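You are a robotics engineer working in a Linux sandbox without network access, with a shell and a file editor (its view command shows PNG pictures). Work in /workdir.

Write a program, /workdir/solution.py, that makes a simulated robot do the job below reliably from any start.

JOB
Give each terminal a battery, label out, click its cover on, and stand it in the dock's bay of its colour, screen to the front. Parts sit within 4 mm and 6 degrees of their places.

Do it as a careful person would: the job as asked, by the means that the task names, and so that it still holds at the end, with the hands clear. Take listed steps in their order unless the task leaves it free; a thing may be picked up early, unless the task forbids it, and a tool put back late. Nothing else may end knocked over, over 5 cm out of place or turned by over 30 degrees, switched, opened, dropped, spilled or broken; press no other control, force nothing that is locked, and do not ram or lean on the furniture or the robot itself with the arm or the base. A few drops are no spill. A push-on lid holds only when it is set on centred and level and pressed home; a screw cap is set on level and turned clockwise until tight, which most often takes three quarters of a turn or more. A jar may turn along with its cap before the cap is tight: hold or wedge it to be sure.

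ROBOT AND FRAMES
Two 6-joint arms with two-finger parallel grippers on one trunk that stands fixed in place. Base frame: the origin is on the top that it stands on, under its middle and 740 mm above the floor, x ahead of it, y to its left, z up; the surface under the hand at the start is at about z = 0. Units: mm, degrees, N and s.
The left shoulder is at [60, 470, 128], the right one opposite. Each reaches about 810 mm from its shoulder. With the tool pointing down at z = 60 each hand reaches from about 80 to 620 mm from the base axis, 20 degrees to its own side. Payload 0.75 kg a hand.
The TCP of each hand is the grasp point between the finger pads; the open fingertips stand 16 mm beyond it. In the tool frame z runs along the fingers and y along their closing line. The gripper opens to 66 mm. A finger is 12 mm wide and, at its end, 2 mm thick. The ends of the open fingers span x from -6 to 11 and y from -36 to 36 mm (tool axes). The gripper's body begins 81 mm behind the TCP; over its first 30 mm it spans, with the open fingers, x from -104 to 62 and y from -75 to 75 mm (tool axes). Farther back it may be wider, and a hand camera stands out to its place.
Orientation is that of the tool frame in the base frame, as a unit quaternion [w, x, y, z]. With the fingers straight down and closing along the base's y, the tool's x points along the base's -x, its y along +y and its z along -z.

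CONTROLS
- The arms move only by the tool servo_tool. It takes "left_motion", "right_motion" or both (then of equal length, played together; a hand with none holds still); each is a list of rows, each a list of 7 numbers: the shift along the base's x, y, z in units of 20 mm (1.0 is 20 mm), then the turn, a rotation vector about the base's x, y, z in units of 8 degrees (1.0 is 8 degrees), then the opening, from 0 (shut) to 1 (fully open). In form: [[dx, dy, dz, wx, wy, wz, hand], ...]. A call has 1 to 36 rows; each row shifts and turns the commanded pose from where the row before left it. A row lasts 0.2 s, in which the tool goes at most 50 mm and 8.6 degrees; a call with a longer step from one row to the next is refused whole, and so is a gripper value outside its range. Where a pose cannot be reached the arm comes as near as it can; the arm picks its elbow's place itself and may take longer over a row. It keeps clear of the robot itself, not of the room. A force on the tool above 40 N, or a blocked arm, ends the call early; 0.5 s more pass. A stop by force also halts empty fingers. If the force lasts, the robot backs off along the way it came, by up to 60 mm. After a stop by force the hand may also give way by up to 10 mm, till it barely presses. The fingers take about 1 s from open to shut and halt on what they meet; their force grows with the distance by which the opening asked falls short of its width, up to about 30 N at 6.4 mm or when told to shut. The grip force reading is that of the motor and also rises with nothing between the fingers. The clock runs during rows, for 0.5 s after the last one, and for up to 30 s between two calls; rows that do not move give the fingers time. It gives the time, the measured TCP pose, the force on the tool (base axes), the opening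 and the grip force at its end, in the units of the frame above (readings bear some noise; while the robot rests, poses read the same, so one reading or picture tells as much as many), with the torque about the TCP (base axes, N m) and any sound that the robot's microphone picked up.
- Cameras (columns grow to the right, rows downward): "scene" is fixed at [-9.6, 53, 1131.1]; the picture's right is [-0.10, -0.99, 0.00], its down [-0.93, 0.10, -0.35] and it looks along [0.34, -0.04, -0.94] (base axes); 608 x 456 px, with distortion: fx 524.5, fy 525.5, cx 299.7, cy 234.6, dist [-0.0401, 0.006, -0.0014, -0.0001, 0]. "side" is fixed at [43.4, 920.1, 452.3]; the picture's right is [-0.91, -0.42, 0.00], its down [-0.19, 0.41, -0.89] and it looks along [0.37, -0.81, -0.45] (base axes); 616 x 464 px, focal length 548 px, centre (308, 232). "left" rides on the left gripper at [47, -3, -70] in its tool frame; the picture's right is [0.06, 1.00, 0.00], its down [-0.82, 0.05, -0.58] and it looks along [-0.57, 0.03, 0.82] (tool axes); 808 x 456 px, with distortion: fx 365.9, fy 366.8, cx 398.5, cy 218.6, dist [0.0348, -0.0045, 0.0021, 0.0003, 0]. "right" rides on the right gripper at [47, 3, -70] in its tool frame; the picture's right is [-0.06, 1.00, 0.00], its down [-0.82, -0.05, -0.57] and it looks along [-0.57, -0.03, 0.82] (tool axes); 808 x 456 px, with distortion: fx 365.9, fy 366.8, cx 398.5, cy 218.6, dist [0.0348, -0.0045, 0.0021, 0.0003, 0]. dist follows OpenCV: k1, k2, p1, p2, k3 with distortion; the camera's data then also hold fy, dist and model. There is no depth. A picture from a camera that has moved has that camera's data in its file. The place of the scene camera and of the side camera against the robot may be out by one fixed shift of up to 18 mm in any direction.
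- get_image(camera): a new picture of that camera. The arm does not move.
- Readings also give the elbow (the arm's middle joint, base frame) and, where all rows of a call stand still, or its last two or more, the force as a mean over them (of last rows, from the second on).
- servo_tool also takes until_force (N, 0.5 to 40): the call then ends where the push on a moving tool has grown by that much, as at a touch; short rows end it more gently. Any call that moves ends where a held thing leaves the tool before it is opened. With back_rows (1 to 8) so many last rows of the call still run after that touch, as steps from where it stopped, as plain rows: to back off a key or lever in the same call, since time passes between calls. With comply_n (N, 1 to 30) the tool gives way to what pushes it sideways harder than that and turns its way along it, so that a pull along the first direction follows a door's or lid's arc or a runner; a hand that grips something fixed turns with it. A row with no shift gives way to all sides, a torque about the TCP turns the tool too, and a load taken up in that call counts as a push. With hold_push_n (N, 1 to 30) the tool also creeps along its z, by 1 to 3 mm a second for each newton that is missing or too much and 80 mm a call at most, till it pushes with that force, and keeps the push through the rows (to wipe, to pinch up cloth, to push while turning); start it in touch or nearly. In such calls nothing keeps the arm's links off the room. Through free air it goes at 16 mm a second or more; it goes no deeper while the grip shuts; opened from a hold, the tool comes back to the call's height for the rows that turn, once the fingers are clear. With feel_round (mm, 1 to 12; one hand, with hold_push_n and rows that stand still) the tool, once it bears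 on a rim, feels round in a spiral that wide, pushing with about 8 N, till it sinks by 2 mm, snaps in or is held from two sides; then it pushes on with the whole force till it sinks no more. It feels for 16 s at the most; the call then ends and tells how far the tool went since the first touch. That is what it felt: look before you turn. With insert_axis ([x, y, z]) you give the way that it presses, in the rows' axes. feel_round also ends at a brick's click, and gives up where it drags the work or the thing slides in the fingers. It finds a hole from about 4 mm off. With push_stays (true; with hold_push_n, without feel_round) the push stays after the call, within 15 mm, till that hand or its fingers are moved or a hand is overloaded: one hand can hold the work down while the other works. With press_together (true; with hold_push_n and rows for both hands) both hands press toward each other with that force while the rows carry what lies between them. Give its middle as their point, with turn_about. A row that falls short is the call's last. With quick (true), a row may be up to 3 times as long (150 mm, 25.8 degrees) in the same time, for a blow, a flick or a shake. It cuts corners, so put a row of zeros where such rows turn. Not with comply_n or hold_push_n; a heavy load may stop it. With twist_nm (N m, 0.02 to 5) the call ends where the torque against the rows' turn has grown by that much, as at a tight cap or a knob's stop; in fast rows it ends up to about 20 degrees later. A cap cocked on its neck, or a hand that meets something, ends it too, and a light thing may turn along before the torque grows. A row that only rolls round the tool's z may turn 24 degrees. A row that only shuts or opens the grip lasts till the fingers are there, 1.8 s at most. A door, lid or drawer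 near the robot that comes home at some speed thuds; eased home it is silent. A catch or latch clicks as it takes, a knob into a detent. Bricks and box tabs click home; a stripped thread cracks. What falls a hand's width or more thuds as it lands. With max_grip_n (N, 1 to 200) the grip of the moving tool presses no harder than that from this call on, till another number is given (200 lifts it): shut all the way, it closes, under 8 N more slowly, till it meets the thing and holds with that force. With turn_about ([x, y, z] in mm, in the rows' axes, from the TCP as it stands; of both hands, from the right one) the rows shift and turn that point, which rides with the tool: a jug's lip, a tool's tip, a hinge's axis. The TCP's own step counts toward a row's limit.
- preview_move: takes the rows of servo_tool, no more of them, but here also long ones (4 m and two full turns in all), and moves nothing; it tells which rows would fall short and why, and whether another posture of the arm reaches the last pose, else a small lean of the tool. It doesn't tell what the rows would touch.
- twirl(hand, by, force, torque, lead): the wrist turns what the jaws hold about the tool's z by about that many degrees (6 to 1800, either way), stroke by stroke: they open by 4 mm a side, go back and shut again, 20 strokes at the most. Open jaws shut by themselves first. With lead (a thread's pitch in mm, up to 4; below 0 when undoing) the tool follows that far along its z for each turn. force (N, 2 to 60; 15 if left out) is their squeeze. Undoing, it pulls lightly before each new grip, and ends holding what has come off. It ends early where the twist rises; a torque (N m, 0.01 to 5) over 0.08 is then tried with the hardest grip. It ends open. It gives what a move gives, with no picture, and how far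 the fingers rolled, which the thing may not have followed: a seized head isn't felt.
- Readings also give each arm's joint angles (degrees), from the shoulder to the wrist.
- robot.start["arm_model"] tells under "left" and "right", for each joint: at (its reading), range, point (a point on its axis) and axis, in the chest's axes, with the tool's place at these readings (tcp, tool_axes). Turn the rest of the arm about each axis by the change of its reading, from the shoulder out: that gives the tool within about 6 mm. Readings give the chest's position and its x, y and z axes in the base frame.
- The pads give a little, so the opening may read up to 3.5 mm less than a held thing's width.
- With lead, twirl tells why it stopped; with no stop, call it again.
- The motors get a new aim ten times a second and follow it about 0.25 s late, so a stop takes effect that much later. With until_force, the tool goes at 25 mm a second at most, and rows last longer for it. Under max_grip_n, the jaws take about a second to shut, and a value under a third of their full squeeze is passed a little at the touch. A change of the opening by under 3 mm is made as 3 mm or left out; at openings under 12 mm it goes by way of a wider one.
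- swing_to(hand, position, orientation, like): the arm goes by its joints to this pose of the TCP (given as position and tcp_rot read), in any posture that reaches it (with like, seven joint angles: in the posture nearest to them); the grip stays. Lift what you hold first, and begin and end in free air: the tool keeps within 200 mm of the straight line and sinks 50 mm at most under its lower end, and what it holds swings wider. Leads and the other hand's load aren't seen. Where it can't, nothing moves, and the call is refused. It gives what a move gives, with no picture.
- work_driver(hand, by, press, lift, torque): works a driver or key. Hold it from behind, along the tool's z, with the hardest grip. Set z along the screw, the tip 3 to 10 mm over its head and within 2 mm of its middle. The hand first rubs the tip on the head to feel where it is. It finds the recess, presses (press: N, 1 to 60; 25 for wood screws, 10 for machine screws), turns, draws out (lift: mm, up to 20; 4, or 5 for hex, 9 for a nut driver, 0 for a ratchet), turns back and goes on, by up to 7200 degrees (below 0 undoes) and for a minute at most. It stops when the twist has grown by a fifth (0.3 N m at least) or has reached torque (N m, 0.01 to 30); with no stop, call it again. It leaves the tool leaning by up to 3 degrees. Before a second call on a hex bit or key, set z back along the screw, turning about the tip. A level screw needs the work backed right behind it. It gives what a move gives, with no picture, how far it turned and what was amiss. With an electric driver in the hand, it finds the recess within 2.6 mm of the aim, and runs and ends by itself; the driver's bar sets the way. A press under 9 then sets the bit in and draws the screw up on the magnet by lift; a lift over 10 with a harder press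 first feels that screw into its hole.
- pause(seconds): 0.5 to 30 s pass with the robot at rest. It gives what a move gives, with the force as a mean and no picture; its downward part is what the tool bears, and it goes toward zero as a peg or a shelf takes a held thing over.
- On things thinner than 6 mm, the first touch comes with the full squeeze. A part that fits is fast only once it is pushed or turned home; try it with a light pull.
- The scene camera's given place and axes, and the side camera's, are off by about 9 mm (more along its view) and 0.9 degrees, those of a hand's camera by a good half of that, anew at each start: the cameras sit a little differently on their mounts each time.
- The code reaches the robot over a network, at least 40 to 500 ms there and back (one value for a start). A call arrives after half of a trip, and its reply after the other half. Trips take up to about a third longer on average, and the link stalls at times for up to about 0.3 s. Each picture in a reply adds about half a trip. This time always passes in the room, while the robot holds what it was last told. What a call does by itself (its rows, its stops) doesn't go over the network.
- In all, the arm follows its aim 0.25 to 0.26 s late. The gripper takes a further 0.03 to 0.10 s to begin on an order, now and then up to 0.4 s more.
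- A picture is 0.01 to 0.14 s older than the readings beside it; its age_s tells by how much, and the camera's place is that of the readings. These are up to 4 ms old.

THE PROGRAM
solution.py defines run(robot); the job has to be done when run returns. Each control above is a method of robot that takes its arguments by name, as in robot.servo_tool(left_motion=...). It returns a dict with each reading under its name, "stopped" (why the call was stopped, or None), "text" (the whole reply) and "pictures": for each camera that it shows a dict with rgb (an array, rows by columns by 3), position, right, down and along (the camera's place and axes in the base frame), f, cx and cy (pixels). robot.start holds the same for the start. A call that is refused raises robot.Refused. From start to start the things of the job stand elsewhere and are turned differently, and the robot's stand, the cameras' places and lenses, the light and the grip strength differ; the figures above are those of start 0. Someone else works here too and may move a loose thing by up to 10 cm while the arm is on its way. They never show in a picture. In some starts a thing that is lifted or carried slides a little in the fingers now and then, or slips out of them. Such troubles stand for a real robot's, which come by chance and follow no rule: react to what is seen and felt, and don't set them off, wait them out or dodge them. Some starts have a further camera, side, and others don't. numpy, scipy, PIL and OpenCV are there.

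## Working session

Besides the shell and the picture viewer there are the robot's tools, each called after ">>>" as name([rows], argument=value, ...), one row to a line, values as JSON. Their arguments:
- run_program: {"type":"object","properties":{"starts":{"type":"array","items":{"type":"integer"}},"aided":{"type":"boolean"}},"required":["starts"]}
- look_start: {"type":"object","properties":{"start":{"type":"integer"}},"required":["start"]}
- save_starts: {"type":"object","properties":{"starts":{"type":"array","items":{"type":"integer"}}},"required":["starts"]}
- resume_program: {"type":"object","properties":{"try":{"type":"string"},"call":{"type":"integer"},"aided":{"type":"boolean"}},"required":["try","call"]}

Start 0 reads:
time_s: 0.0
left_position: [341.9, 240.5, 231.4]
left_tcp_rot: [-0.008, 0.001, 1.0, 0.006]
left_contact_force: [0.1, -0.3, 1.1]
left_torque: [0.04, -0.02, -0.01]
left_finger_gap: 65.9
left_grip_force: 0.1
left_joint angles: [39.1, 1.5, 0.0, 87.5, 0.0, 92.1, 39.0]
left_elbow: [112.0, 426.9, 426.1]
right_position: [346.4, -62.4, 229.3]
right_tcp_rot: [-0.006, -0.005, 1.0, -0.01]
right_contact_force: [-0.2, -0.6, -1.0]
right_torque: [-0.01, -0.02, 0.0]
right_finger_gap: 65.9
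right_grip_force: 0.1
right_joint angles: [54.9, 33.3, 0.0, 40.7, 0.0, 107.3, 54.3]
right_elbow: [183.2, -295.0, 345.9]
chest position: [0.3, 0.0, 127.9]
chest axes: [[1.0, 0.0, 0.0], [0.0, 1.0, 0.0], [0.0, 0.0, 1.0]]
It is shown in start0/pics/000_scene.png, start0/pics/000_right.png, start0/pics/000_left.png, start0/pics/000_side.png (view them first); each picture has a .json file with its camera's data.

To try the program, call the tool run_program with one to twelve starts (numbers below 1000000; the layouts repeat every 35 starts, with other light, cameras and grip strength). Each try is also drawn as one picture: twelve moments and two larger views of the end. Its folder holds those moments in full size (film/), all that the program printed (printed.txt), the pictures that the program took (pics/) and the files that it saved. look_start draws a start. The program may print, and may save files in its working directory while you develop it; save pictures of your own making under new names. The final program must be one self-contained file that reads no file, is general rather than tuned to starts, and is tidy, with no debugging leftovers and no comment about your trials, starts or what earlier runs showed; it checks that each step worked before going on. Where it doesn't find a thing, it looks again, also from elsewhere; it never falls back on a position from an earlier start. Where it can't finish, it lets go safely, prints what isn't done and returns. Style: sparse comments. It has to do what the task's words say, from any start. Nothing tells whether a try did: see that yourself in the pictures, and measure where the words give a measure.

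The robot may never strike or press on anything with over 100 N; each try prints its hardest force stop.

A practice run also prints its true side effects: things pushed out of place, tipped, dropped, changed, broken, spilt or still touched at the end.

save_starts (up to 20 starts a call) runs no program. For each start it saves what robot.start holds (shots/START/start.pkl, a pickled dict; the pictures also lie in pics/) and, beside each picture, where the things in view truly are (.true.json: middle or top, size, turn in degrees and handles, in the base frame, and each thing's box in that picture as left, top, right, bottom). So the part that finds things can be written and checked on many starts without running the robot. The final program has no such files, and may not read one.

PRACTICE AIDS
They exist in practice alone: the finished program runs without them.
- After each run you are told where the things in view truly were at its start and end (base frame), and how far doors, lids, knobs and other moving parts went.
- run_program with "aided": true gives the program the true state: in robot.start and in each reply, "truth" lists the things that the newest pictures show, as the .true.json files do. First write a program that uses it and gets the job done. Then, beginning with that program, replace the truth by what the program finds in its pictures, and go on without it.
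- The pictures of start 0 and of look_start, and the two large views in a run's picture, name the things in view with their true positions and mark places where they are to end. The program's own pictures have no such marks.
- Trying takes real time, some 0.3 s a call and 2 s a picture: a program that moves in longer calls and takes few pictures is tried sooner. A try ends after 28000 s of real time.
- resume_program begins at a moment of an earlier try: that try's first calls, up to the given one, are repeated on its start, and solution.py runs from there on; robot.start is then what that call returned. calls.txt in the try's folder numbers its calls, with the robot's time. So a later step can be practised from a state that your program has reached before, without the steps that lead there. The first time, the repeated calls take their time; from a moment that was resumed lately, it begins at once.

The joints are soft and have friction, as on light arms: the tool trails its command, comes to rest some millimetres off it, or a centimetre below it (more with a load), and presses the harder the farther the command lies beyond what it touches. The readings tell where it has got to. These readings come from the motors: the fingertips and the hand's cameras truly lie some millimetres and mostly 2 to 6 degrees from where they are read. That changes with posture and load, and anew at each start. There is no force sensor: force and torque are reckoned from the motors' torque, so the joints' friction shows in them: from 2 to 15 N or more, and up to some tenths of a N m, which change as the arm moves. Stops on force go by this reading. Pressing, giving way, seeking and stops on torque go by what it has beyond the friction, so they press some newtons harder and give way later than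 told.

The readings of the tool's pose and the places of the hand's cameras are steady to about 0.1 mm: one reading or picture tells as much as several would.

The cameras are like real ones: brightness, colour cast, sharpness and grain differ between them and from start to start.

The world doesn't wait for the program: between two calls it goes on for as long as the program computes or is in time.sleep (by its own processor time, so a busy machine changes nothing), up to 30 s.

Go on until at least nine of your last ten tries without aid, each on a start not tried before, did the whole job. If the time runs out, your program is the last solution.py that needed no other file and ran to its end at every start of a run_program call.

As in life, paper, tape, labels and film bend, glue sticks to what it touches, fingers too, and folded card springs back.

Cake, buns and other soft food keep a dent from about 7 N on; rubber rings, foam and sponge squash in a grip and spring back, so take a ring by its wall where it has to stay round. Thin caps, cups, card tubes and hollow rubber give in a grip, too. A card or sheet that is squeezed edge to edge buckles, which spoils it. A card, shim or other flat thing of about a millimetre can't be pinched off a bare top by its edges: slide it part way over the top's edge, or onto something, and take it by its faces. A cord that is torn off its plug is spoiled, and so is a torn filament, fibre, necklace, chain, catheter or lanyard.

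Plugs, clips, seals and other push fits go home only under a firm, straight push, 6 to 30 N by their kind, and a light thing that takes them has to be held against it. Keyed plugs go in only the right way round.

```bash
cd /workdir; ls -laR . | head -50; cat start0/pics/*.json; nproc; free -g; python3 --version
```

```text
.:
total 16
drwxr-xr-x  4 agent agent 4096 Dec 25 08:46 .
drwxr-xr-x 22 root  root  4096 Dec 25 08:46 ..
drwxr-xr-x  2 agent agent 4096 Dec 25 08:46 pics
drwxr-xr-x  3 agent agent 4096 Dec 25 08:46 start0

./pics:
total 8
drwxr-xr-x 2 agent agent 4096 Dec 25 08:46 .
drwxr-xr-x 4 agent agent 4096 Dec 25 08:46 ..

./start0:
total 12
drwxr-xr-x 3 agent agent 4096 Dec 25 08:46 .
drwxr-xr-x 4 agent agent 4096 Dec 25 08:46 ..
drwxr-xr-x 2 agent agent 4096 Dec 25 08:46 pics

./start0/pics:
total 1792
drwxr-xr-x 2 agent agent   4096 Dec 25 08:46 .
drwxr-xr-x 3 agent agent   4096 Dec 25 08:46 ..
-rw-r--r-- 1 agent agent    272 Jan  1  1970 000_left.json
-rw-r--r-- 1 agent agent 534178 Jan  1  1970 000_left.png
-rw-r--r-- 1 agent agent    273 Jan  1  1970 000_right.json
-rw-r--r-- 1 agent agent 485345 Jan  1  1970 000_right.png
-rw-r--r-- 1 agent agent    273 Jan  1  1970 000_scene.json
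-rw-r--r-- 1 agent agent 400573 Jan  1  1970 000_scene.png
-rw-r--r-- 1 agent agent    195 Jan  1  1970 000_side.json
-rw-r--r-- 1 agent agent 383753 Jan  1  1970 000_side.png
{"position": [296.7, 236.4, 301.5], "right": [-0.0601, 0.9981, 0.0132], "down": [0.8251, 0.0423, 0.5634], "along": [0.5618, 0.0447, -0.8261], "f": 365.9, "cx": 398.5, "cy": 218.6, "fy": 366.8, "dist": [0.0348, -0.0045, 0.0021, 0.0003, 0], "model": "radial", "age_s": 0.04}{"position": [300.6, -58.1, 299.4], "right": [0.0478, 0.9987, -0.02], "down": [0.8244, -0.0281, 0.5653], "along": [0.5639, -0.0435, -0.8247], "f": 365.9, "cx": 398.5, "cy": 218.6, "fy": 366.8, "dist": [0.0348, -0.0045, 0.0021, 0.0003, 0], "model": "radial", "age_s": 0.037}{"position": [-9.6, 53.0, 1131.1], "right": [-0.103, -0.9947, 0.0], "down": [-0.9331, 0.0966, -0.3464], "along": [0.3445, -0.0357, -0.9381], "f": 524.5, "cx": 299.7, "cy": 234.6, "fy": 525.5, "dist": [-0.0401, 0.006, -0.0014, -0.0001, 0], "model": "radial", "age_s": 0.021}{"position": [43.4, 920.1, 452.3], "right": [-0.9077, -0.4196, 0.0], "down": [-0.1887, 0.4082, -0.8932], "along": [0.3748, -0.8107, -0.4498], "f": 548.1, "cx": 308.0, "cy": 232.0, "age_s": 0.026}2
               total        used        free      shared  buff/cache   available
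Mem:               3           0           3           0           0           3
Swap:              0           0           0
Python 3.13.15
```

View /workdir/start0/pics/000_scene.png

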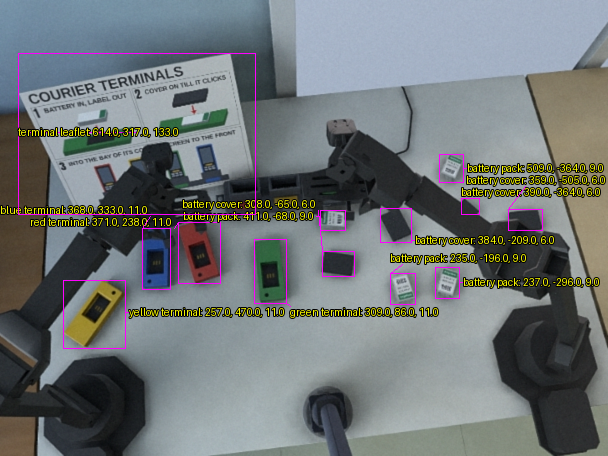

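View /workdir/start0/pics/000_right.png

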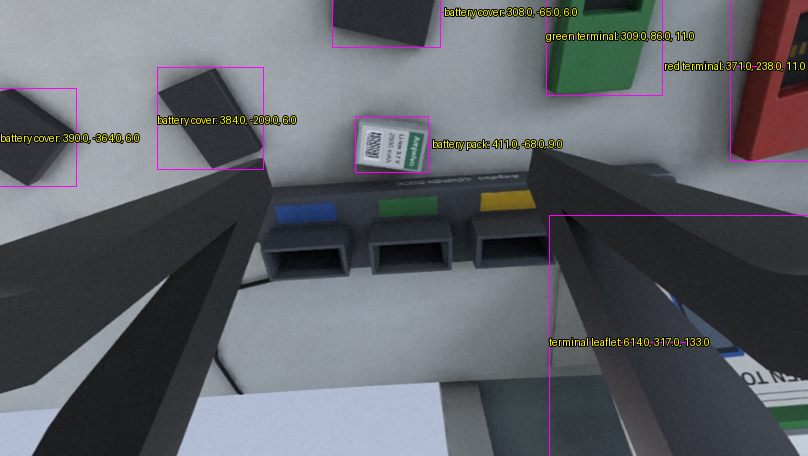

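View /workdir/start0/pics/000_left.png

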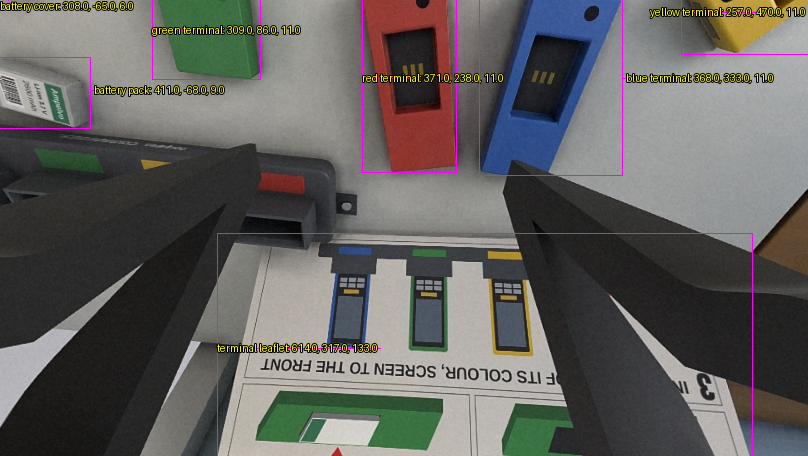

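View /workdir/start0/pics/000_side.png

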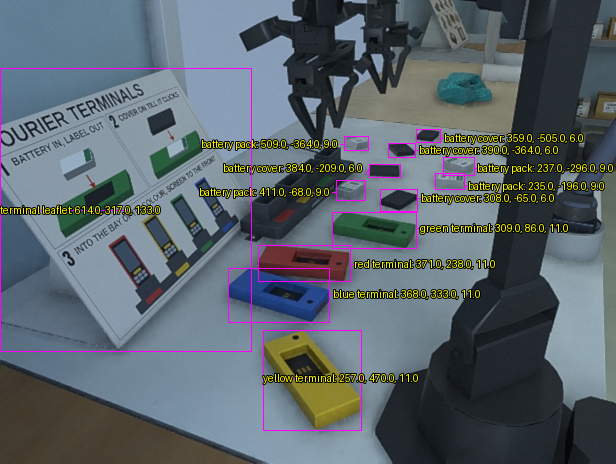

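>>> save_starts(starts=[0,1,2,3,4,5,6,7,8,9,10,11,12,13,14,15,16,17,18,19])

```text
shots/0: start.pkl, pics/000_scene.true.json, pics/000_right.true.json, pics/000_left.true.json, pics/000_side.true.json
shots/1: start.pkl, pics/000_scene.true.json, pics/000_right.true.json, pics/000_left.true.json, pics/000_side.true.json
shots/2: start.pkl, pics/000_scene.true.json, pics/000_right.true.json, pics/000_left.true.json, pics/000_side.true.json
shots/3: start.pkl, pics/000_scene.true.json, pics/000_right.true.json, pics/000_left.true.json, pics/000_side.true.json
shots/4: start.pkl, pics/000_scene.true.json, pics/000_right.true.json, pics/000_left.true.json, pics/000_side.true.json
shots/5: start.pkl, pics/000_scene.true.json, pics/000_right.true.json, pics/000_left.true.json, pics/000_side.true.json
shots/6: start.pkl, pics/000_scene.true.json, pics/000_right.true.json, pics/000_left.true.json, pics/000_side.true.json
shots/7: start.pkl, pics/000_scene.true.json, pics/000_right.true.json, pics/000_left.true.json, pics/000_side.true.json
shots/8: start.pkl, pics/000_scene.true.json, pics/000_right.true.json, pics/000_left.true.json, pics/000_side.true.json
shots/9: start.pkl, pics/000_scene.true.json, pics/000_right.true.json, pics/000_left.true.json, pics/000_side.true.json
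shots/10: start.pkl, pics/000_scene.true.json, pics/000_right.true.json, pics/000_left.true.json, pics/000_side.true.json
shots/11: start.pkl, pics/000_scene.true.json, pics/000_right.true.json, pics/000_left.true.json, pics/000_side.true.json
shots/12: start.pkl, pics/000_scene.true.json, pics/000_right.true.json, pics/000_left.true.json, pics/000_side.true.json
shots/13: start.pkl, pics/000_scene.true.json, pics/000_right.true.json, pics/000_left.true.json, pics/000_side.true.json
shots/14: start.pkl, pics/000_scene.true.json, pics/000_right.true.json, pics/000_left.true.json, pics/000_side.true.json
shots/15: start.pkl, pics/000_scene.true.json, pics/000_right.true.json, pics/000_left.true.json, pics/000_side.true.json
shots/16: start.pkl, pics/000_scene.true.json, pics/000_right.true.json, pics/000_left.true.json, pics/000_side.true.json
shots/17: start.pkl, pics/000_scene.true.json, pics/000_right.true.json, pics/000_left.true.json, pics/000_side.true.json
shots/18: start.pkl, pics/000_scene.true.json, pics/000_right.true.json, pics/000_left.true.json, pics/000_side.true.json
shots/19: start.pkl, pics/000_scene.true.json, pics/000_right.true.json, pics/000_left.true.json, pics/000_side.true.json
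```

>>> look_start(start=1)

```text
time_s: 0.0
left_position: [316.1, 158.7, 269.6]
left_tcp_rot: [-0.007, 0.003, 1.0, 0.007]
left_contact_force: [-0.7, 0.7, 0.1]
left_torque: [0.02, 0.01, 0.0]
left_finger_gap: 66.0
left_grip_force: 0.0
left_joint angles: [50.5, 10.3, 0.0, 68.8, 0.1, 102.0, 50.2]
left_elbow: [131.1, 382.9, 412.9]
right_position: [307.2, -173.9, 231.1]
right_tcp_rot: [-0.006, -0.003, 1.0, -0.007]
right_contact_force: [-0.3, -1.0, 0.5]
right_torque: [0.01, -0.01, 0.02]
right_finger_gap: 66.0
right_grip_force: 0.0
right_joint angles: [50.1, 5.9, 0.0, 82.1, 0.1, 93.1, 49.7]
right_elbow: [118.0, -401.0, 420.0]
chest position: [0.0, -0.0, 128.1]
chest axes: [[1.0, 0.0, 0.0], [0.0, 1.0, 0.0], [0.0, 0.0, 1.0]]
pictures: runs/002_start1/pics/000_scene.png, runs/002_start1/pics/000_right.png, runs/002_start1/pics/000_left.png, runs/002_start1/pics/000_side.png
```

>>> save_starts(starts=[20,21,22,23,24,25,26,27,28,29,30,31,32,33,34])

```text
shots/20: start.pkl, pics/000_scene.true.json, pics/000_right.true.json, pics/000_left.true.json, pics/000_side.true.json
shots/21: start.pkl, pics/000_scene.true.json, pics/000_right.true.json, pics/000_left.true.json, pics/000_side.true.json
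shots/22: start.pkl, pics/000_scene.true.json, pics/000_right.true.json, pics/000_left.true.json, pics/000_side.true.json
shots/23: start.pkl, pics/000_scene.true.json, pics/000_right.true.json, pics/000_left.true.json, pics/000_side.true.json
shots/24: start.pkl, pics/000_scene.true.json, pics/000_right.true.json, pics/000_left.true.json, pics/000_side.true.json
shots/25: start.pkl, pics/000_scene.true.json, pics/000_right.true.json, pics/000_left.true.json, pics/000_side.true.json
shots/26: start.pkl, pics/000_scene.true.json, pics/000_right.true.json, pics/000_left.true.json, pics/000_side.true.json
shots/27: start.pkl, pics/000_scene.true.json, pics/000_right.true.json, pics/000_left.true.json, pics/000_side.true.json
shots/28: start.pkl, pics/000_scene.true.json, pics/000_right.true.json, pics/000_left.true.json, pics/000_side.true.json
shots/29: start.pkl, pics/000_scene.true.json, pics/000_right.true.json, pics/000_left.true.json, pics/000_side.true.json
shots/30: start.pkl, pics/000_scene.true.json, pics/000_right.true.json, pics/000_left.true.json, pics/000_side.true.json
shots/31: start.pkl, pics/000_scene.true.json, pics/000_right.true.json, pics/000_left.true.json, pics/000_side.true.json
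shots/32: start.pkl, pics/000_scene.true.json, pics/000_right.true.json, pics/000_left.true.json, pics/000_side.true.json
shots/33: start.pkl, pics/000_scene.true.json, pics/000_right.true.json, pics/000_left.true.json, pics/000_side.true.json
shots/34: start.pkl, pics/000_scene.true.json, pics/000_right.true.json, pics/000_left.true.json, pics/000_side.true.json
```

```bash
cd /workdir; ls shots/0 shots/0/pics; cat shots/0/pics/000_scene.true.json; echo; cat shots/0/pics/000_right.true.json; python3 -c "
import pickle
d=pickle.load(open('shots/0/start.pkl','rb'))
for k,v in d.items():
    if k=='pictures':
        for c,p in v.items(): print(c,{a:(b if a!='rgb' else b.shape) for a,b in p.items()})
    else: print(k,repr(v))
"; pip list 2>/dev/null
```

```text
shots/0:
pics
start.pkl

shots/0/pics:
000_left.json
000_left.png
000_left.true.json
000_right.json
000_right.png
000_right.true.json
000_scene.json
000_scene.png
000_scene.true.json
000_side.json
000_side.png
000_side.true.json
{"time_s": 0.0, "things": [{"name": "red terminal", "centre": [371.0, 238.0, 11.0], "size": [56.0, 136.0, 21.0], "yaw": 103.0, "tilt": 0, "foot_top_z": [0.0, 21.0], "box": [178, 222, 220, 283]}, {"name": "battery pack", "centre": [509.0, -364.0, 9.0], "size": [36.0, 56.0, 18.0], "yaw": -123.0, "tilt": 0, "foot_top_z": [0.0, 18.0], "box": [439, 154, 463, 182]}, {"name": "yellow terminal", "centre": [257.0, 470.0, 11.0], "size": [56.0, 136.0, 21.0], "yaw": -127.0, "tilt": 0, "foot_top_z": [0.0, 21.0], "box": [63, 280, 125, 348]}, {"name": "battery pack", "centre": [411.0, -68.0, 9.0], "size": [36.0, 56.0, 18.0], "yaw": -12.0, "tilt": 0, "foot_top_z": [0.0, 18.0], "box": [320, 210, 345, 230]}, {"name": "green terminal", "centre": [309.0, 86.0, 11.0], "size": [56.0, 136.0, 21.0], "yaw": 90.0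, "tilt": 0, "foot_top_z": [0.0, 21.0], "box": [254, 239, 286, 303]}, {"name": "battery pack", "centre": [235.0, -196.0, 9.0], "size": [36.0, 56.0, 18.0], "yaw": 98.0, "tilt": 0, "foot_top_z": [0.0, 18.0], "box": [390, 273, 415, 304]}, {"name": "blue terminal", "centre": [368.0, 333.0, 11.0], "size": [56.0, 136.0, 21.0], "yaw": 88.0, "tilt": 0, "foot_top_z": [0.0, 21.0], "box": [142, 228, 170, 289]}, {"name": "battery pack", "centre": [237.0, -296.0, 9.0], "size": [36.0, 56.0, 18.0], "yaw": -116.0, "tilt": 0, "foot_top_z": [0.0, 18.0], "box": [435, 267, 459, 298]}, {"name": "battery cover", "centre": [308.0, -65.0, 6.0], "size": [46.0, 67.0, 12.0], "yaw": -15.0, "tilt": 0, "foot_top_z": [0.0, 12.0], "box": [322, 251, 354, 276]}, {"name": "battery cover", "centre": [384.0, -209.0, 6.0], "size": [46.0, 67.0, 12.0], "yaw": -73.0, "tilt": 0, "foot_top_z": [0.0, 12.0], "box": [380, 208, 411, 242]}, {"name": "battery cover", "centre": [390.0, -364.0, 6.0], "size": [46.0, 67.0, 12.0], "yaw": 37.0, "tilt": 0, "foot_top_z": [0.0, 12.0], "box": [461, 198, 479, 214]}, {"name": "battery cover", "centre": [359.0, -505.0, 6.0], "size": [46.0, 67.0, 12.0], "yaw": 178.0, "tilt": 0, "foot_top_z": [0.0, 12.0], "box": [508, 209, 542, 230]}, {"name": "terminal leaflet", "centre": [614.0, 317.0, 133.0], "size": [420.0, 193.0, 265.0], "yaw": -84.0, "tilt": 0, "foot_top_z": [0.0, 265.0], "box": [18, 53, 255, 214]}]}
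{"time_s": 0.0, "things": [{"name": "red terminal", "centre": [371.0, 238.0, 11.0], "size": [56.0, 136.0, 21.0], "yaw": 103.0, "tilt": 0, "foot_top_z": [0.0, 21.0], "box": [730, -26, 834, 161]}, {"name": "battery pack", "centre": [509.0, -364.0, 9.0], "size": [36.0, 56.0, 18.0], "yaw": -123.0, "tilt": 0, "foot_top_z": [0.0, 18.0]}, {"name": "yellow terminal", "centre": [257.0, 470.0, 11.0], "size": [56.0, 136.0, 21.0], "yaw": -127.0, "tilt": 0, "foot_top_z": [0.0, 21.0]}, {"name": "battery pack", "centre": [411.0, -68.0, 9.0], "size": [36.0, 56.0, 18.0], "yaw": -12.0, "tilt": 0, "foot_top_z": [0.0, 18.0], "box": [355, 116, 428, 172]}, {"name": "green terminal", "centre": [309.0, 86.0, 11.0], "size": [56.0, 136.0, 21.0], "yaw": 90.0, "tilt": 0, "foot_top_z": [0.0, 21.0], "box": [546, -22, 662, 95]}, {"name": "battery pack", "centre": [235.0, -196.0, 9.0], "size": [36.0, 56.0, 18.0], "yaw": 98.0, "tilt": 0, "foot_top_z": [0.0, 18.0]}, {"name": "blue terminal", "centre": [368.0, 333.0, 11.0], "size": [56.0, 136.0, 21.0], "yaw": 88.0, "tilt": 0, "foot_top_z": [0.0, 21.0]}, {"name": "battery pack", "centre": [237.0, -296.0, 9.0], "size": [36.0, 56.0, 18.0], "yaw": -116.0, "tilt": 0, "foot_top_z": [0.0, 18.0]}, {"name": "battery cover", "centre": [308.0, -65.0, 6.0], "size": [46.0, 67.0, 12.0], "yaw": -15.0, "tilt": 0, "foot_top_z": [0.0, 12.0], "box": [332, -19, 440, 47]}, {"name": "battery cover", "centre": [384.0, -209.0, 6.0], "size": [46.0, 67.0, 12.0], "yaw": -73.0, "tilt": 0, "foot_top_z": [0.0, 12.0], "box": [157, 67, 263, 169]}, {"name": "battery cover", "centre": [390.0, -364.0, 6.0], "size": [46.0, 67.0, 12.0], "yaw": 37.0, "tilt": 0, "foot_top_z": [0.0, 12.0], "box": [-34, 88, 76, 186]}, {"name": "battery cover", "centre": [359.0, -505.0, 6.0], "size": [46.0, 67.0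, 12.0], "yaw": 178.0, "tilt": 0, "foot_top_z": [0.0, 12.0]}, {"name": "terminal leaflet", "centre": [614.0, 317.0, 133.0], "size": [420.0, 193.0, 265.0], "yaw": -84.0, "tilt": 0, "foot_top_z": [0.0, 265.0], "box": [549, 215, 836, 467]}]}stopped None
text 'time_s: 0.0\nleft_position: [341.9, 240.5, 231.4]\nleft_tcp_rot: [-0.008, 0.001, 1.0, 0.006]\nleft_contact_force: [0.1, -0.3, 1.1]\nleft_torque: [0.04, -0.02, -0.01]\nleft_finger_gap: 65.9\nleft_grip_force: 0.1\nleft_joint angles: [39.1, 1.5, 0.0, 87.5, 0.0, 92.1, 39.0]\nleft_elbow: [112.0, 426.9, 426.1]\nright_position: [346.4, -62.4, 229.3]\nright_tcp_rot: [-0.006, -0.005, 1.0, -0.01]\nright_contact_force: [-0.2, -0.6, -1.0]\nright_torque: [-0.01, -0.02, 0.0]\nright_finger_gap: 65.9\nright_grip_force: 0.1\nright_joint angles: [54.9, 33.3, 0.0, 40.7, 0.0, 107.3, 54.3]\nright_elbow: [183.2, -295.0, 345.9]\nchest position: [0.3, 0.0, 127.9]\nchest axes: [[1.0, 0.0, 0.0], [0.0, 1.0, 0.0], [0.0, 0.0, 1.0]]'
time_s 0.0
left_position [341.9, 240.5, 231.4]
left_tcp_rot [-0.008, 0.001, 1.0, 0.006]
left_contact_force [0.1, -0.3, 1.1]
left_torque [0.04, -0.02, -0.01]
left_finger_gap 65.9
left_grip_force 0.1
left_joint angles [39.1, 1.5, 0.0, 87.5, 0.0, 92.1, 39.0]
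left_elbow [112.0, 426.9, 426.1]
right_position [346.4, -62.4, 229.3]
right_tcp_rot [-0.006, -0.005, 1.0, -0.01]
right_contact_force [-0.2, -0.6, -1.0]
right_torque [-0.01, -0.02, 0.0]
right_finger_gap 65.9
right_grip_force 0.1
right_joint angles [54.9, 33.3, 0.0, 40.7, 0.0, 107.3, 54.3]
right_elbow [183.2, -295.0, 345.9]
chest position [0.3, 0.0, 127.9]
chest axes [[1.0, 0.0, 0.0], [0.0, 1.0, 0.0], [0.0, 0.0, 1.0]]
scene {'position': array([  -9.6,   53. , 1131.1]), 'right': array([-0.103 , -0.9947,  0.    ]), 'down': array([-0.9331,  0.0966, -0.3464]), 'along': array([ 0.3445, -0.0357, -0.9381]), 'f': 524.5, 'cx': 299.7, 'cy': 234.6, 'fy': 525.5, 'dist': array([-0.0401,  0.006 , -0.0014, -0.0001,  0.    ]), 'model': 'radial', 'age_s': 0.021, 'rgb': (456, 608, 3)}
right {'position': array([300.6, -58.1, 299.4]), 'right': array([ 0.0478,  0.9987, -0.02  ]), 'down': array([ 0.8244, -0.0281,  0.5653]), 'along': array([ 0.5639, -0.0435, -0.8247]), 'f': 365.9, 'cx': 398.5, 'cy': 218.6, 'fy': 366.8, 'dist': array([ 0.0348, -0.0045,  0.0021,  0.0003,  0.    ]), 'model': 'radial', 'age_s': 0.037, 'rgb': (456, 808, 3)}
left {'position': array([296.7, 236.4, 301.5]), 'right': array([-0.0601,  0.9981,  0.0132]), 'down': array([0.8251, 0.0423, 0.5634]), 'along': array([ 0.5618,  0.0447, -0.8261]), 'f': 365.9, 'cx': 398.5, 'cy': 218.6, 'fy': 366.8, 'dist': array([ 0.0348, -0.0045,  0.0021,  0.0003,  0.    ]), 'model': 'radial', 'age_s': 0.04, 'rgb': (456, 808, 3)}
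side {'position': array([ 43.4, 920.1, 452.3]), 'right': array([-0.9077, -0.4196,  0.    ]), 'down': array([-0.1887,  0.4082, -0.8932]), 'along': array([ 0.3748, -0.8107, -0.4498]), 'f': 548.1, 'cx': 308.0, 'cy': 232.0, 'age_s': 0.026, 'rgb': (464, 616, 3)}
arm_model {'left': {'at': [39.15, 1.55, 0.0, 87.53, -0.01, 92.08, 38.99], 'range': [[-175.0, 175.0], [-104.0, 70.0], [0.0, 0.0], [2.0, 178.0], [-175.0, 175.0], [-105.0, 126.0], [-175.0, 175.0]], 'point': [[60.0, 470.0, -48.0], [60.0, 470.0, 0.0], [60.0, 470.0, 0.0], [112.5, 427.3, 298.3], [267.5, 301.0, 301.5], [345.1, 237.9, 303.1], [343.4, 239.3, 198.4]], 'axis': [[0.0, 0.0, -1.0], [0.6313, 0.7755, 0.0], [0.0, 0.0, 0.0], [0.6313, 0.7755, 0.0], [-0.7754, 0.6312, -0.016], [0.6313, 0.7755, 0.0001], [0.0157, -0.0129, 0.9998]], 'slides': [False, False, False, False, False, False, False], 'tcp': [342.0, 240.5, 103.4], 'tool_axes': [[-0.9999, 0.0019, 0.015], [0.0021, 0.9999, 0.0129], [-0.0149, 0.0129, -0.9998]]}, 'right': {'at': [54.91, 33.27, 0.0, 40.71, 0.01, 107.34, 54.31], 'range': [[-175.0, 175.0], [-104.0, 70.0], [0.0, 0.0], [2.0, 178.0], [-175.0, 175.0], [-105.0, 126.0], [-175.0, 175.0]], 'point': [[60.0, -470.0, -48.0], [60.0, -470.0, 0.0], [60.0, -470.0, 0.0], [183.2, -294.6, 218.2], [293.7, -137.3, 273.4], [349.0, -58.7, 301.0], [347.6, -60.6, 196.3]], 'axis': [[0.0, 0.0, 1.0], [-0.8182, 0.5749, 0.0], [0.0, 0.0, 0.0], [-0.8182, 0.5749, 0.0], [0.5525, 0.7865, 0.276], [-0.8183, 0.5748, 0.0002], [-0.0134, -0.0187, -0.9997]], 'slides': [False, False, False, False, False, False, False], 'tcp': [346.4, -62.4, 101.3], 'tool_axes': [[-0.9999, -0.0097, 0.0128], [-0.0099, 0.9998, -0.0185], [-0.0126, -0.0187, -0.9997]]}}
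```

```bash
cd /workdir; mkdir -p tmp; cat > tmp/mont.py <<'E'
import sys,cv2,numpy as np
def mont(files,out,cols,scale=1):
    ims=[cv2.imread(f) for f in files]
    h,w=max(i.shape[0] for i in ims),max(i.shape[1] for i in ims)
    rows=(len(ims)+cols-1)//cols
    M=np.zeros((rows*h,cols*w,3),np.uint8)
    for k,i in enumerate(ims):
        M[k//cols*h:k//cols*h+i.shape[0],k%cols*w:k%cols*w+i.shape[1]]=i
        cv2.putText(M,files[k][-28:],(k%cols*w+5,k//cols*h+15),0,0.5,(0,255,255),1)
    if scale!=1: M=cv2.resize(M,None,fx=scale,fy=scale,interpolation=cv2.INTER_AREA if scale<1 else cv2.INTER_CUBIC)
    cv2.imwrite(out,M)
if __name__=='__main__':
    mont(sys.argv[4:],sys.argv[1],int(sys.argv[2]),float(sys.argv[3]))
E
python3 tmp/mont.py tmp/m0.png 3 1 $(for i in 0 1 2 3 4 5 6 7 8; do echo shots/$i/pics/000_scene.png; done)
python3 tmp/mont.py tmp/m1.png 3 1 $(for i in 9 10 11 12 13 14 15 16 17; do echo shots/$i/pics/000_scene.png; done)
python3 - <<'E'
import json
for s in range(35):
    d=json.load(open(f'/workdir/shots/{s}/pics/000_scene.true.json'))
    print(s,' | '.join(f"{t['name'].replace('battery ','').replace(' terminal','')[:6]} {t['centre'][0]:.0f},{t['centre'][1]:.0f} {t['yaw']:.0f}" for t in d['things']))
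    print('    ',set((t['name'].split()[-1],tuple(t['size']),t['tilt']) for t in d['things']))
E
```

```text
0 red 371,238 103 | pack 509,-364 -123 | yellow 257,470 -127 | pack 411,-68 -12 | green 309,86 90 | pack 235,-196 98 | blue 368,333 88 | pack 237,-296 -116 | cover 308,-65 -15 | cover 384,-209 -73 | cover 390,-364 37 | cover 359,-505 178 | termin 614,317 -84
     {('pack', (36.0, 56.0, 18.0), 0), ('leaflet', (420.0, 193.0, 265.0), 0), ('terminal', (56.0, 136.0, 21.0), 0), ('cover', (46.0, 67.0, 12.0), 0)}
1 red 338,243 93 | pack 356,86 83 | yellow 349,487 -79 | pack 247,-460 -42 | green 238,51 90 | pack 230,-363 78 | blue 369,333 86 | pack 124,-106 80 | cover 334,-74 180 | cover 321,-162 -116 | cover 351,-292 -122 | cover 497,-478 31 | termin 639,316 -90
     {('pack', (36.0, 56.0, 18.0), 0), ('leaflet', (420.0, 193.0, 265.0), 0), ('terminal', (56.0, 136.0, 21.0), 0), ('cover', (46.0, 67.0, 12.0), 0)}
2 red 214,277 88 | pack 231,-18 27 | yellow 349,515 -78 | pack 193,-183 67 | green 316,168 117 | pack 176,-315 38 | blue 365,406 109 | pack 313,-118 140 | cover 336,26 32 | cover 340,-211 -69 | cover 438,-237 -87 | cover 379,-409 -84 | termin 578,380 -87
     {('pack', (36.0, 56.0, 18.0), 0), ('leaflet', (420.0, 193.0, 265.0), 0), ('terminal', (56.0, 136.0, 21.0), 0), ('cover', (46.0, 67.0, 12.0), 0)}
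3 red 270,223 -42 | pack 322,-22 -35 | yellow 437,509 103 | pack 412,-465 -95 | green 343,102 84 | pack 194,-360 -69 | blue 405,382 54 | pack 206,-117 -1 | cover 385,-122 24 | cover 292,-125 -91 | cover 248,-236 -171 | cover 500,-417 -101 | termin 629,408 -90
     {('pack', (36.0, 56.0, 18.0), 0), ('leaflet', (420.0, 193.0, 265.0), 0), ('terminal', (56.0, 136.0, 21.0), 0), ('cover', (46.0, 67.0, 12.0), 0)}
4 red 319,207 99 | pack 515,-176 -24 | yellow 331,505 115 | pack 204,-19 163 | green 312,88 -105 | pack 126,-276 -173 | blue 351,358 65 | pack 283,-64 -116 | cover 354,-145 -85 | cover 320,-230 -84 | cover 337,-329 89 | cover 468,-320 -175 | termin 567,365 -83
     {('pack', (36.0, 56.0, 18.0), 0), ('leaflet', (420.0, 193.0, 265.0), 0), ('terminal', (56.0, 136.0, 21.0), 0), ('cover', (46.0, 67.0, 12.0), 0)}
5 red 313,296 91 | pack 271,61 -125 | yellow 361,508 -66 | pack 312,-399 -165 | green 276,178 83 | pack 193,-73 -138 | blue 325,395 92 | pack 286,-309 41 | cover 330,-82 -97 | cover 290,-179 -107 | cover 386,-271 159 | cover 407,-366 -65 | termin 638,371 -90
     {('pack', (36.0, 56.0, 18.0), 0), ('leaflet', (420.0, 193.0, 265.0), 0), ('terminal', (56.0, 136.0, 21.0), 0), ('cover', (46.0, 67.0, 12.0), 0)}
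6 red 288,245 90 | pack 425,-59 -6 | yellow 280,443 63 | pack 221,-377 114 | green 277,102 115 | pack 312,-68 150 | blue 310,334 86 | pack 177,-127 -136 | cover 359,-183 -112 | cover 420,-257 -87 | cover 302,-277 140 | cover 514,-434 -36 | termin 626,331 -89
     {('pack', (36.0, 56.0, 18.0), 0), ('leaflet', (420.0, 193.0, 265.0), 0), ('terminal', (56.0, 136.0, 21.0), 0), ('cover', (46.0, 67.0, 12.0), 0)}
7 red 358,285 95 | pack 492,-340 161 | yellow 346,534 145 | pack 155,-218 28 | green 247,151 115 | pack 359,36 -44 | blue 398,383 102 | pack 295,-375 170 | cover 321,-55 100 | cover 497,-238 -97 | cover 389,-243 90 | cover 373,-377 -96 | termin 629,408 -90
     {('pack', (36.0, 56.0, 18.0), 0), ('leaflet', (420.0, 193.0, 265.0), 0), ('terminal', (56.0, 136.0, 21.0), 0), ('cover', (46.0, 67.0, 12.0), 0)}
8 red 330,238 91 | pack 191,138 48 | yellow 416,447 -67 | pack 256,-347 -175 | green 365,55 45 | pack 322,-137 -95 | blue 400,332 -96 | pack 539,-294 -79 | cover 406,-85 -11 | cover 411,-230 -108 | cover 290,-256 -93 | cover 375,-365 -43 | termin 630,354 -89
     {('pack', (36.0, 56.0, 18.0), 0), ('leaflet', (420.0, 193.0, 265.0), 0), ('terminal', (56.0, 136.0, 21.0), 0), ('cover', (46.0, 67.0, 12.0), 0)}
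9 red 236,273 108 | pack 184,-98 -150 | yellow 325,507 62 | pack 266,-383 -37 | green 323,128 -140 | pack 272,-29 -81 | blue 345,376 89 | pack 454,-344 -96 | cover 356,-100 -82 | cover 401,-214 -58 | cover 293,-197 -98 | cover 354,-381 -96 | termin 579,408 -90
     {('pack', (36.0, 56.0, 18.0), 0), ('leaflet', (420.0, 193.0, 265.0), 0), ('terminal', (56.0, 136.0, 21.0), 0), ('cover', (46.0, 67.0, 12.0), 0)}
10 red 379,235 90 | pack 301,-151 60 | yellow 350,492 146 | pack 627,-412 -46 | green 311,70 121 | pack 272,-59 122 | blue 381,356 78 | pack 212,-408 21 | cover 402,-156 122 | cover 411,-248 -57 | cover 296,-269 -121 | cover 436,-456 -83 | termin 616,295 -83
     {('pack', (36.0, 56.0, 18.0), 0), ('leaflet', (420.0, 193.0, 265.0), 0), ('terminal', (56.0, 136.0, 21.0), 0), ('cover', (46.0, 67.0, 12.0), 0)}
11 red 327,275 -92 | pack 94,-199 -178 | yellow 303,532 94 | pack 157,-107 26 | green 333,111 146 | pack 316,-8 61 | blue 386,373 78 | pack 301,-308 -75 | cover 381,-80 -83 | cover 268,-128 -112 | cover 416,-198 -82 | cover 300,-413 -47 | termin 631,397 -91
     {('pack', (36.0, 56.0, 18.0), 0), ('leaflet', (420.0, 193.0, 265.0), 0), ('terminal', (56.0, 136.0, 21.0), 0), ('cover', (46.0, 67.0, 12.0), 0)}
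12 red 331,185 88 | pack 341,-144 95 | yellow 350,417 -48 | pack 315,-568 -21 | green 278,-19 87 | pack 264,-343 -116 | blue 415,282 -100 | pack 172,-265 -5 | cover 339,-231 -143 | cover 381,-317 -84 | cover 462,-403 -100 | cover 350,-421 -102 | termin 626,298 -88
     {('pack', (36.0, 56.0, 18.0), 0), ('leaflet', (420.0, 193.0, 265.0), 0), ('terminal', (56.0, 136.0, 21.0), 0), ('cover', (46.0, 67.0, 12.0), 0)}
13 red 363,224 91 | pack 363,-23 -37 | yellow 281,477 52 | pack 183,-391 105 | green 343,91 75 | pack 553,-404 -2 | blue 363,314 107 | pack 257,-181 -141 | cover 398,-162 -121 | cover 516,-259 -69 | cover 275,-327 -61 | cover 468,-360 -25 | termin 612,322 -84
     {('pack', (36.0, 56.0, 18.0), 0), ('leaflet', (420.0, 193.0, 265.0), 0), ('terminal', (56.0, 136.0, 21.0), 0), ('cover', (46.0, 67.0, 12.0), 0)}
14 red 319,291 81 | pack 314,-8 91 | yellow 430,505 8 | pack 342,78 137 | green 286,193 81 | pack 208,-308 5 | blue 285,405 112 | pack 279,-484 136 | cover 290,-87 -62 | cover 397,-99 -93 | cover 478,-204 -90 | cover 514,-327 -45 | termin 635,411 -89
     {('pack', (36.0, 56.0, 18.0), 0), ('leaflet', (420.0, 193.0, 265.0), 0), ('terminal', (56.0, 136.0, 21.0), 0), ('cover', (46.0, 67.0, 12.0), 0)}
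15 red 254,191 73 | pack 204,-60 149 | yellow 312,458 129 | pack 275,-263 30 | green 374,-35 -85 | pack 237,-173 -131 | blue 426,223 118 | pack 465,-544 -67 | cover 401,-151 -16 | cover 482,-262 -98 | cover 495,-350 -102 | cover 348,-424 -128 | termin 629,358 -90
     {('pack', (36.0, 56.0, 18.0), 0), ('leaflet', (420.0, 193.0, 265.0), 0), ('terminal', (56.0, 136.0, 21.0), 0), ('cover', (46.0, 67.0, 12.0), 0)}
16 red 263,173 87 | pack 138,-297 -18 | yellow 341,441 132 | pack 306,-109 97 | green 256,35 120 | pack 549,-479 -120 | blue 281,282 -79 | pack 189,-574 -72 | cover 345,-214 -97 | cover 250,-264 -97 | cover 437,-404 -71 | cover 264,-376 -168 | termin 582,261 -87
     {('pack', (36.0, 56.0, 18.0), 0), ('leaflet', (420.0, 193.0, 265.0), 0), ('terminal', (56.0, 136.0, 21.0), 0), ('cover', (46.0, 67.0, 12.0), 0)}
17 red 250,185 102 | pack 283,-353 8 | yellow 287,444 132 | pack 590,-447 42 | green 304,0 35 | pack 278,-167 -128 | blue 413,227 93 | pack 248,-485 -73 | cover 501,-317 -24 | cover 383,-257 -56 | cover 500,-468 106 | cover 319,-593 14 | termin 638,266 -89
     {('pack', (36.0, 56.0, 18.0), 0), ('leaflet', (420.0, 193.0, 265.0), 0), ('terminal', (56.0, 136.0, 21.0), 0), ('cover', (46.0, 67.0, 12.0), 0)}
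18 red 306,248 -69 | pack 190,85 156 | yellow 257,464 89 | pack 267,-211 -77 | green 357,109 56 | pack 315,-139 -68 | blue 391,370 90 | pack 243,-385 69 | cover 387,-51 36 | cover 414,-193 130 | cover 363,-285 -72 | cover 389,-388 -87 | termin 629,395 -87
     {('pack', (36.0, 56.0, 18.0), 0), ('leaflet', (420.0, 193.0, 265.0), 0), ('terminal', (56.0, 136.0, 21.0), 0), ('cover', (46.0, 67.0, 12.0), 0)}
19 red 339,232 93 | pack 379,-33 2 | yellow 334,474 -67 | pack 296,5 66 | green 355,99 82 | pack 224,-250 135 | blue 387,375 89 | pack 233,-164 -167 | cover 355,-143 -109 | cover 413,-266 -78 | cover 497,-367 -83 | cover 341,-426 141 | termin 631,337 -89
     {('pack', (36.0, 56.0, 18.0), 0), ('leaflet', (420.0, 193.0, 265.0), 0), ('terminal', (56.0, 136.0, 21.0), 0), ('cover', (46.0, 67.0, 12.0), 0)}
20 red 312,253 -91 | pack 158,-125 16 | yellow 262,501 -95 | pack 433,-351 71 | green 266,117 -135 | pack 308,-27 79 | blue 382,354 62 | pack 169,-231 62 | cover 287,-106 -115 | cover 267,-205 -85 | cover 358,-234 -27 | cover 207,-401 -135 | termin 582,388 -91
     {('pack', (36.0, 56.0, 18.0), 0), ('leaflet', (420.0, 193.0, 265.0), 0), ('terminal', (56.0, 136.0, 21.0), 0), ('cover', (46.0, 67.0, 12.0), 0)}
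21 red 330,288 91 | pack 260,65 101 | yellow 398,537 -177 | pack 347,70 55 | green 325,191 -64 | pack 254,-69 -60 | blue 423,404 88 | pack 248,-454 153 | cover 358,-87 -165 | cover 296,-176 -94 | cover 360,-271 -66 | cover 515,-292 -59 | termin 629,408 -90
     {('pack', (36.0, 56.0, 18.0), 0), ('leaflet', (420.0, 193.0, 265.0), 0), ('terminal', (56.0, 136.0, 21.0), 0), ('cover', (46.0, 67.0, 12.0), 0)}
22 red 162,194 90 | pack -36,-259 -10 | yellow 248,404 84 | pack 174,-108 -113 | green 210,98 88 | pack 9,-137 14 | blue 154,297 72 | pack 440,-389 -59 | cover 228,-195 -74 | cover 116,-250 -102 | cover 253,-398 -79 | cover 139,-350 -124 | termin 481,263 -91
     {('pack', (36.0, 56.0, 18.0), 0), ('leaflet', (420.0, 193.0, 265.0), 0), ('terminal', (56.0, 136.0, 21.0), 0), ('cover', (46.0, 67.0, 12.0), 0)}
23 red 312,161 176 | pack 290,-46 101 | yellow 389,425 128 | pack 284,-418 105 | green 390,-5 2 | pack 269,-290 -27 | blue 296,293 99 | pack 198,-201 -79 | cover 334,-143 -75 | cover 410,-257 -104 | cover 522,-383 -69 | cover 462,-520 -145 | termin 633,275 -89
     {('pack', (36.0, 56.0, 18.0), 0), ('leaflet', (420.0, 193.0, 265.0), 0), ('terminal', (56.0, 136.0, 21.0), 0), ('cover', (46.0, 67.0, 12.0), 0)}
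24 red 336,284 90 | pack 213,-343 31 | yellow 368,538 62 | pack 182,23 -144 | green 294,164 -77 | pack 530,-324 -177 | blue 369,397 63 | pack 367,-464 106 | cover 371,-61 104 | cover 268,-152 -90 | cover 310,-234 142 | cover 452,-274 -128 | termin 620,389 -86
     {('pack', (36.0, 56.0, 18.0), 0), ('leaflet', (420.0, 193.0, 265.0), 0), ('terminal', (56.0, 136.0, 21.0), 0), ('cover', (46.0, 67.0, 12.0), 0)}
25 red 301,272 107 | pack 470,-222 164 | yellow 213,534 67 | pack 302,-302 -132 | green 255,58 -124 | pack 217,-256 142 | blue 286,385 78 | pack 103,-54 154 | cover 358,-104 -130 | cover 324,-212 99 | cover 468,-321 -107 | cover 438,-408 84 | termin 636,402 -89
     {('pack', (36.0, 56.0, 18.0), 0), ('leaflet', (420.0, 193.0, 265.0), 0), ('terminal', (56.0, 136.0, 21.0), 0), ('cover', (46.0, 67.0, 12.0), 0)}
26 red 350,237 98 | pack 356,-55 -2 | yellow 317,490 54 | pack 233,-126 -63 | green 310,111 126 | pack 118,-206 108 | blue 331,375 84 | pack 210,-371 -126 | cover 334,-151 -156 | cover 397,-248 16 | cover 470,-367 -59 | cover 407,-498 20 | termin 625,362 -89
     {('pack', (36.0, 56.0, 18.0), 0), ('leaflet', (420.0, 193.0, 265.0), 0), ('terminal', (56.0, 136.0, 21.0), 0), ('cover', (46.0, 67.0, 12.0), 0)}
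27 red 331,241 82 | pack 418,88 178 | yellow 307,451 -68 | pack 304,-324 -45 | green 267,62 96 | pack 238,-64 118 | blue 291,337 97 | pack 291,-208 -121 | cover 405,-119 170 | cover 404,-213 -119 | cover 396,-320 -114 | cover 509,-417 -52 | termin 602,327 -80
     {('pack', (36.0, 56.0, 18.0), 0), ('leaflet', (420.0, 193.0, 265.0), 0), ('terminal', (56.0, 136.0, 21.0), 0), ('cover', (46.0, 67.0, 12.0), 0)}
28 red 267,289 85 | pack 190,32 98 | yellow 286,560 104 | pack 262,-249 -86 | green 347,141 80 | pack 287,-49 -26 | blue 387,423 -178 | pack 166,-124 -79 | cover 390,-10 97 | cover 332,-146 -27 | cover 445,-249 24 | cover 410,-410 128 | termin 621,387 -86
     {('pack', (36.0, 56.0, 18.0), 0), ('leaflet', (420.0, 193.0, 265.0), 0), ('terminal', (56.0, 136.0, 21.0), 0), ('cover', (46.0, 67.0, 12.0), 0)}
29 red 317,241 79 | pack 291,-184 171 | yellow 214,430 -1 | pack 364,-45 88 | green 305,88 87 | pack 155,-185 113 | blue 432,387 101 | pack 238,-387 116 | cover 383,-133 141 | cover 419,-248 -113 | cover 268,-312 -105 | cover 358,-432 6 | termin 629,327 -88
     {('pack', (36.0, 56.0, 18.0), 0), ('leaflet', (420.0, 193.0, 265.0), 0), ('terminal', (56.0, 136.0, 21.0), 0), ('cover', (46.0, 67.0, 12.0), 0)}
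30 red 361,222 85 | pack 381,-92 138 | yellow 208,338 169 | pack 191,-158 -122 | green 312,0 -104 | pack 304,-135 -98 | blue 345,347 117 | pack 257,-386 -114 | cover 406,-169 -86 | cover 326,-251 -102 | cover 464,-372 -53 | cover 337,-463 -3 | termin 627,312 -87
     {('pack', (36.0, 56.0, 18.0), 0), ('leaflet', (420.0, 193.0, 265.0), 0), ('terminal', (56.0, 136.0, 21.0), 0), ('cover', (46.0, 67.0, 12.0), 0)}
31 red 252,134 86 | pack 416,-340 -159 | yellow 247,402 118 | pack 171,-286 163 | green 262,-22 -4 | pack 210,-199 142 | blue 223,244 108 | pack 257,-551 129 | cover 314,-202 161 | cover 274,-298 -64 | cover 272,-407 -92 | cover 377,-509 -75 | termin 536,268 -88
     {('pack', (36.0, 56.0, 18.0), 0), ('leaflet', (420.0, 193.0, 265.0), 0), ('terminal', (56.0, 136.0, 21.0), 0), ('cover', (46.0, 67.0, 12.0), 0)}
32 red 386,281 94 | pack 302,-156 93 | yellow 259,495 78 | pack 213,81 164 | green 343,69 42 | pack 518,-222 71 | blue 225,325 54 | pack 246,-441 -18 | cover 353,-70 25 | cover 405,-211 -80 | cover 333,-297 -116 | cover 420,-406 40 | termin 628,410 -89
     {('pack', (36.0, 56.0, 18.0), 0), ('leaflet', (420.0, 193.0, 265.0), 0), ('terminal', (56.0, 136.0, 21.0), 0), ('cover', (46.0, 67.0, 12.0), 0)}
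33 red 140,283 82 | pack 167,42 -76 | yellow 245,534 144 | pack 241,-61 -107 | green 200,158 -53 | pack 160,-310 -6 | blue 247,378 87 | pack 455,-355 178 | cover 205,-137 -107 | cover 261,-252 -92 | cover 275,-333 -103 | cover 309,-463 23 | termin 479,408 -90
     {('pack', (36.0, 56.0, 18.0), 0), ('leaflet', (420.0, 193.0, 265.0), 0), ('terminal', (56.0, 136.0, 21.0), 0), ('cover', (46.0, 67.0, 12.0), 0)}
34 red 244,199 92 | pack 221,-412 -122 | yellow 254,456 -23 | pack 196,46 -39 | green 316,91 98 | pack 461,-323 79 | blue 351,294 84 | pack 85,-227 72 | cover 291,-144 -90 | cover 240,-277 -97 | cover 427,-395 -90 | cover 477,-505 -116 | termin 567,276 -86
     {('pack', (36.0, 56.0, 18.0), 0), ('leaflet', (420.0, 193.0, 265.0), 0), ('terminal', (56.0, 136.0, 21.0), 0), ('cover', (46.0, 67.0, 12.0), 0)}
```

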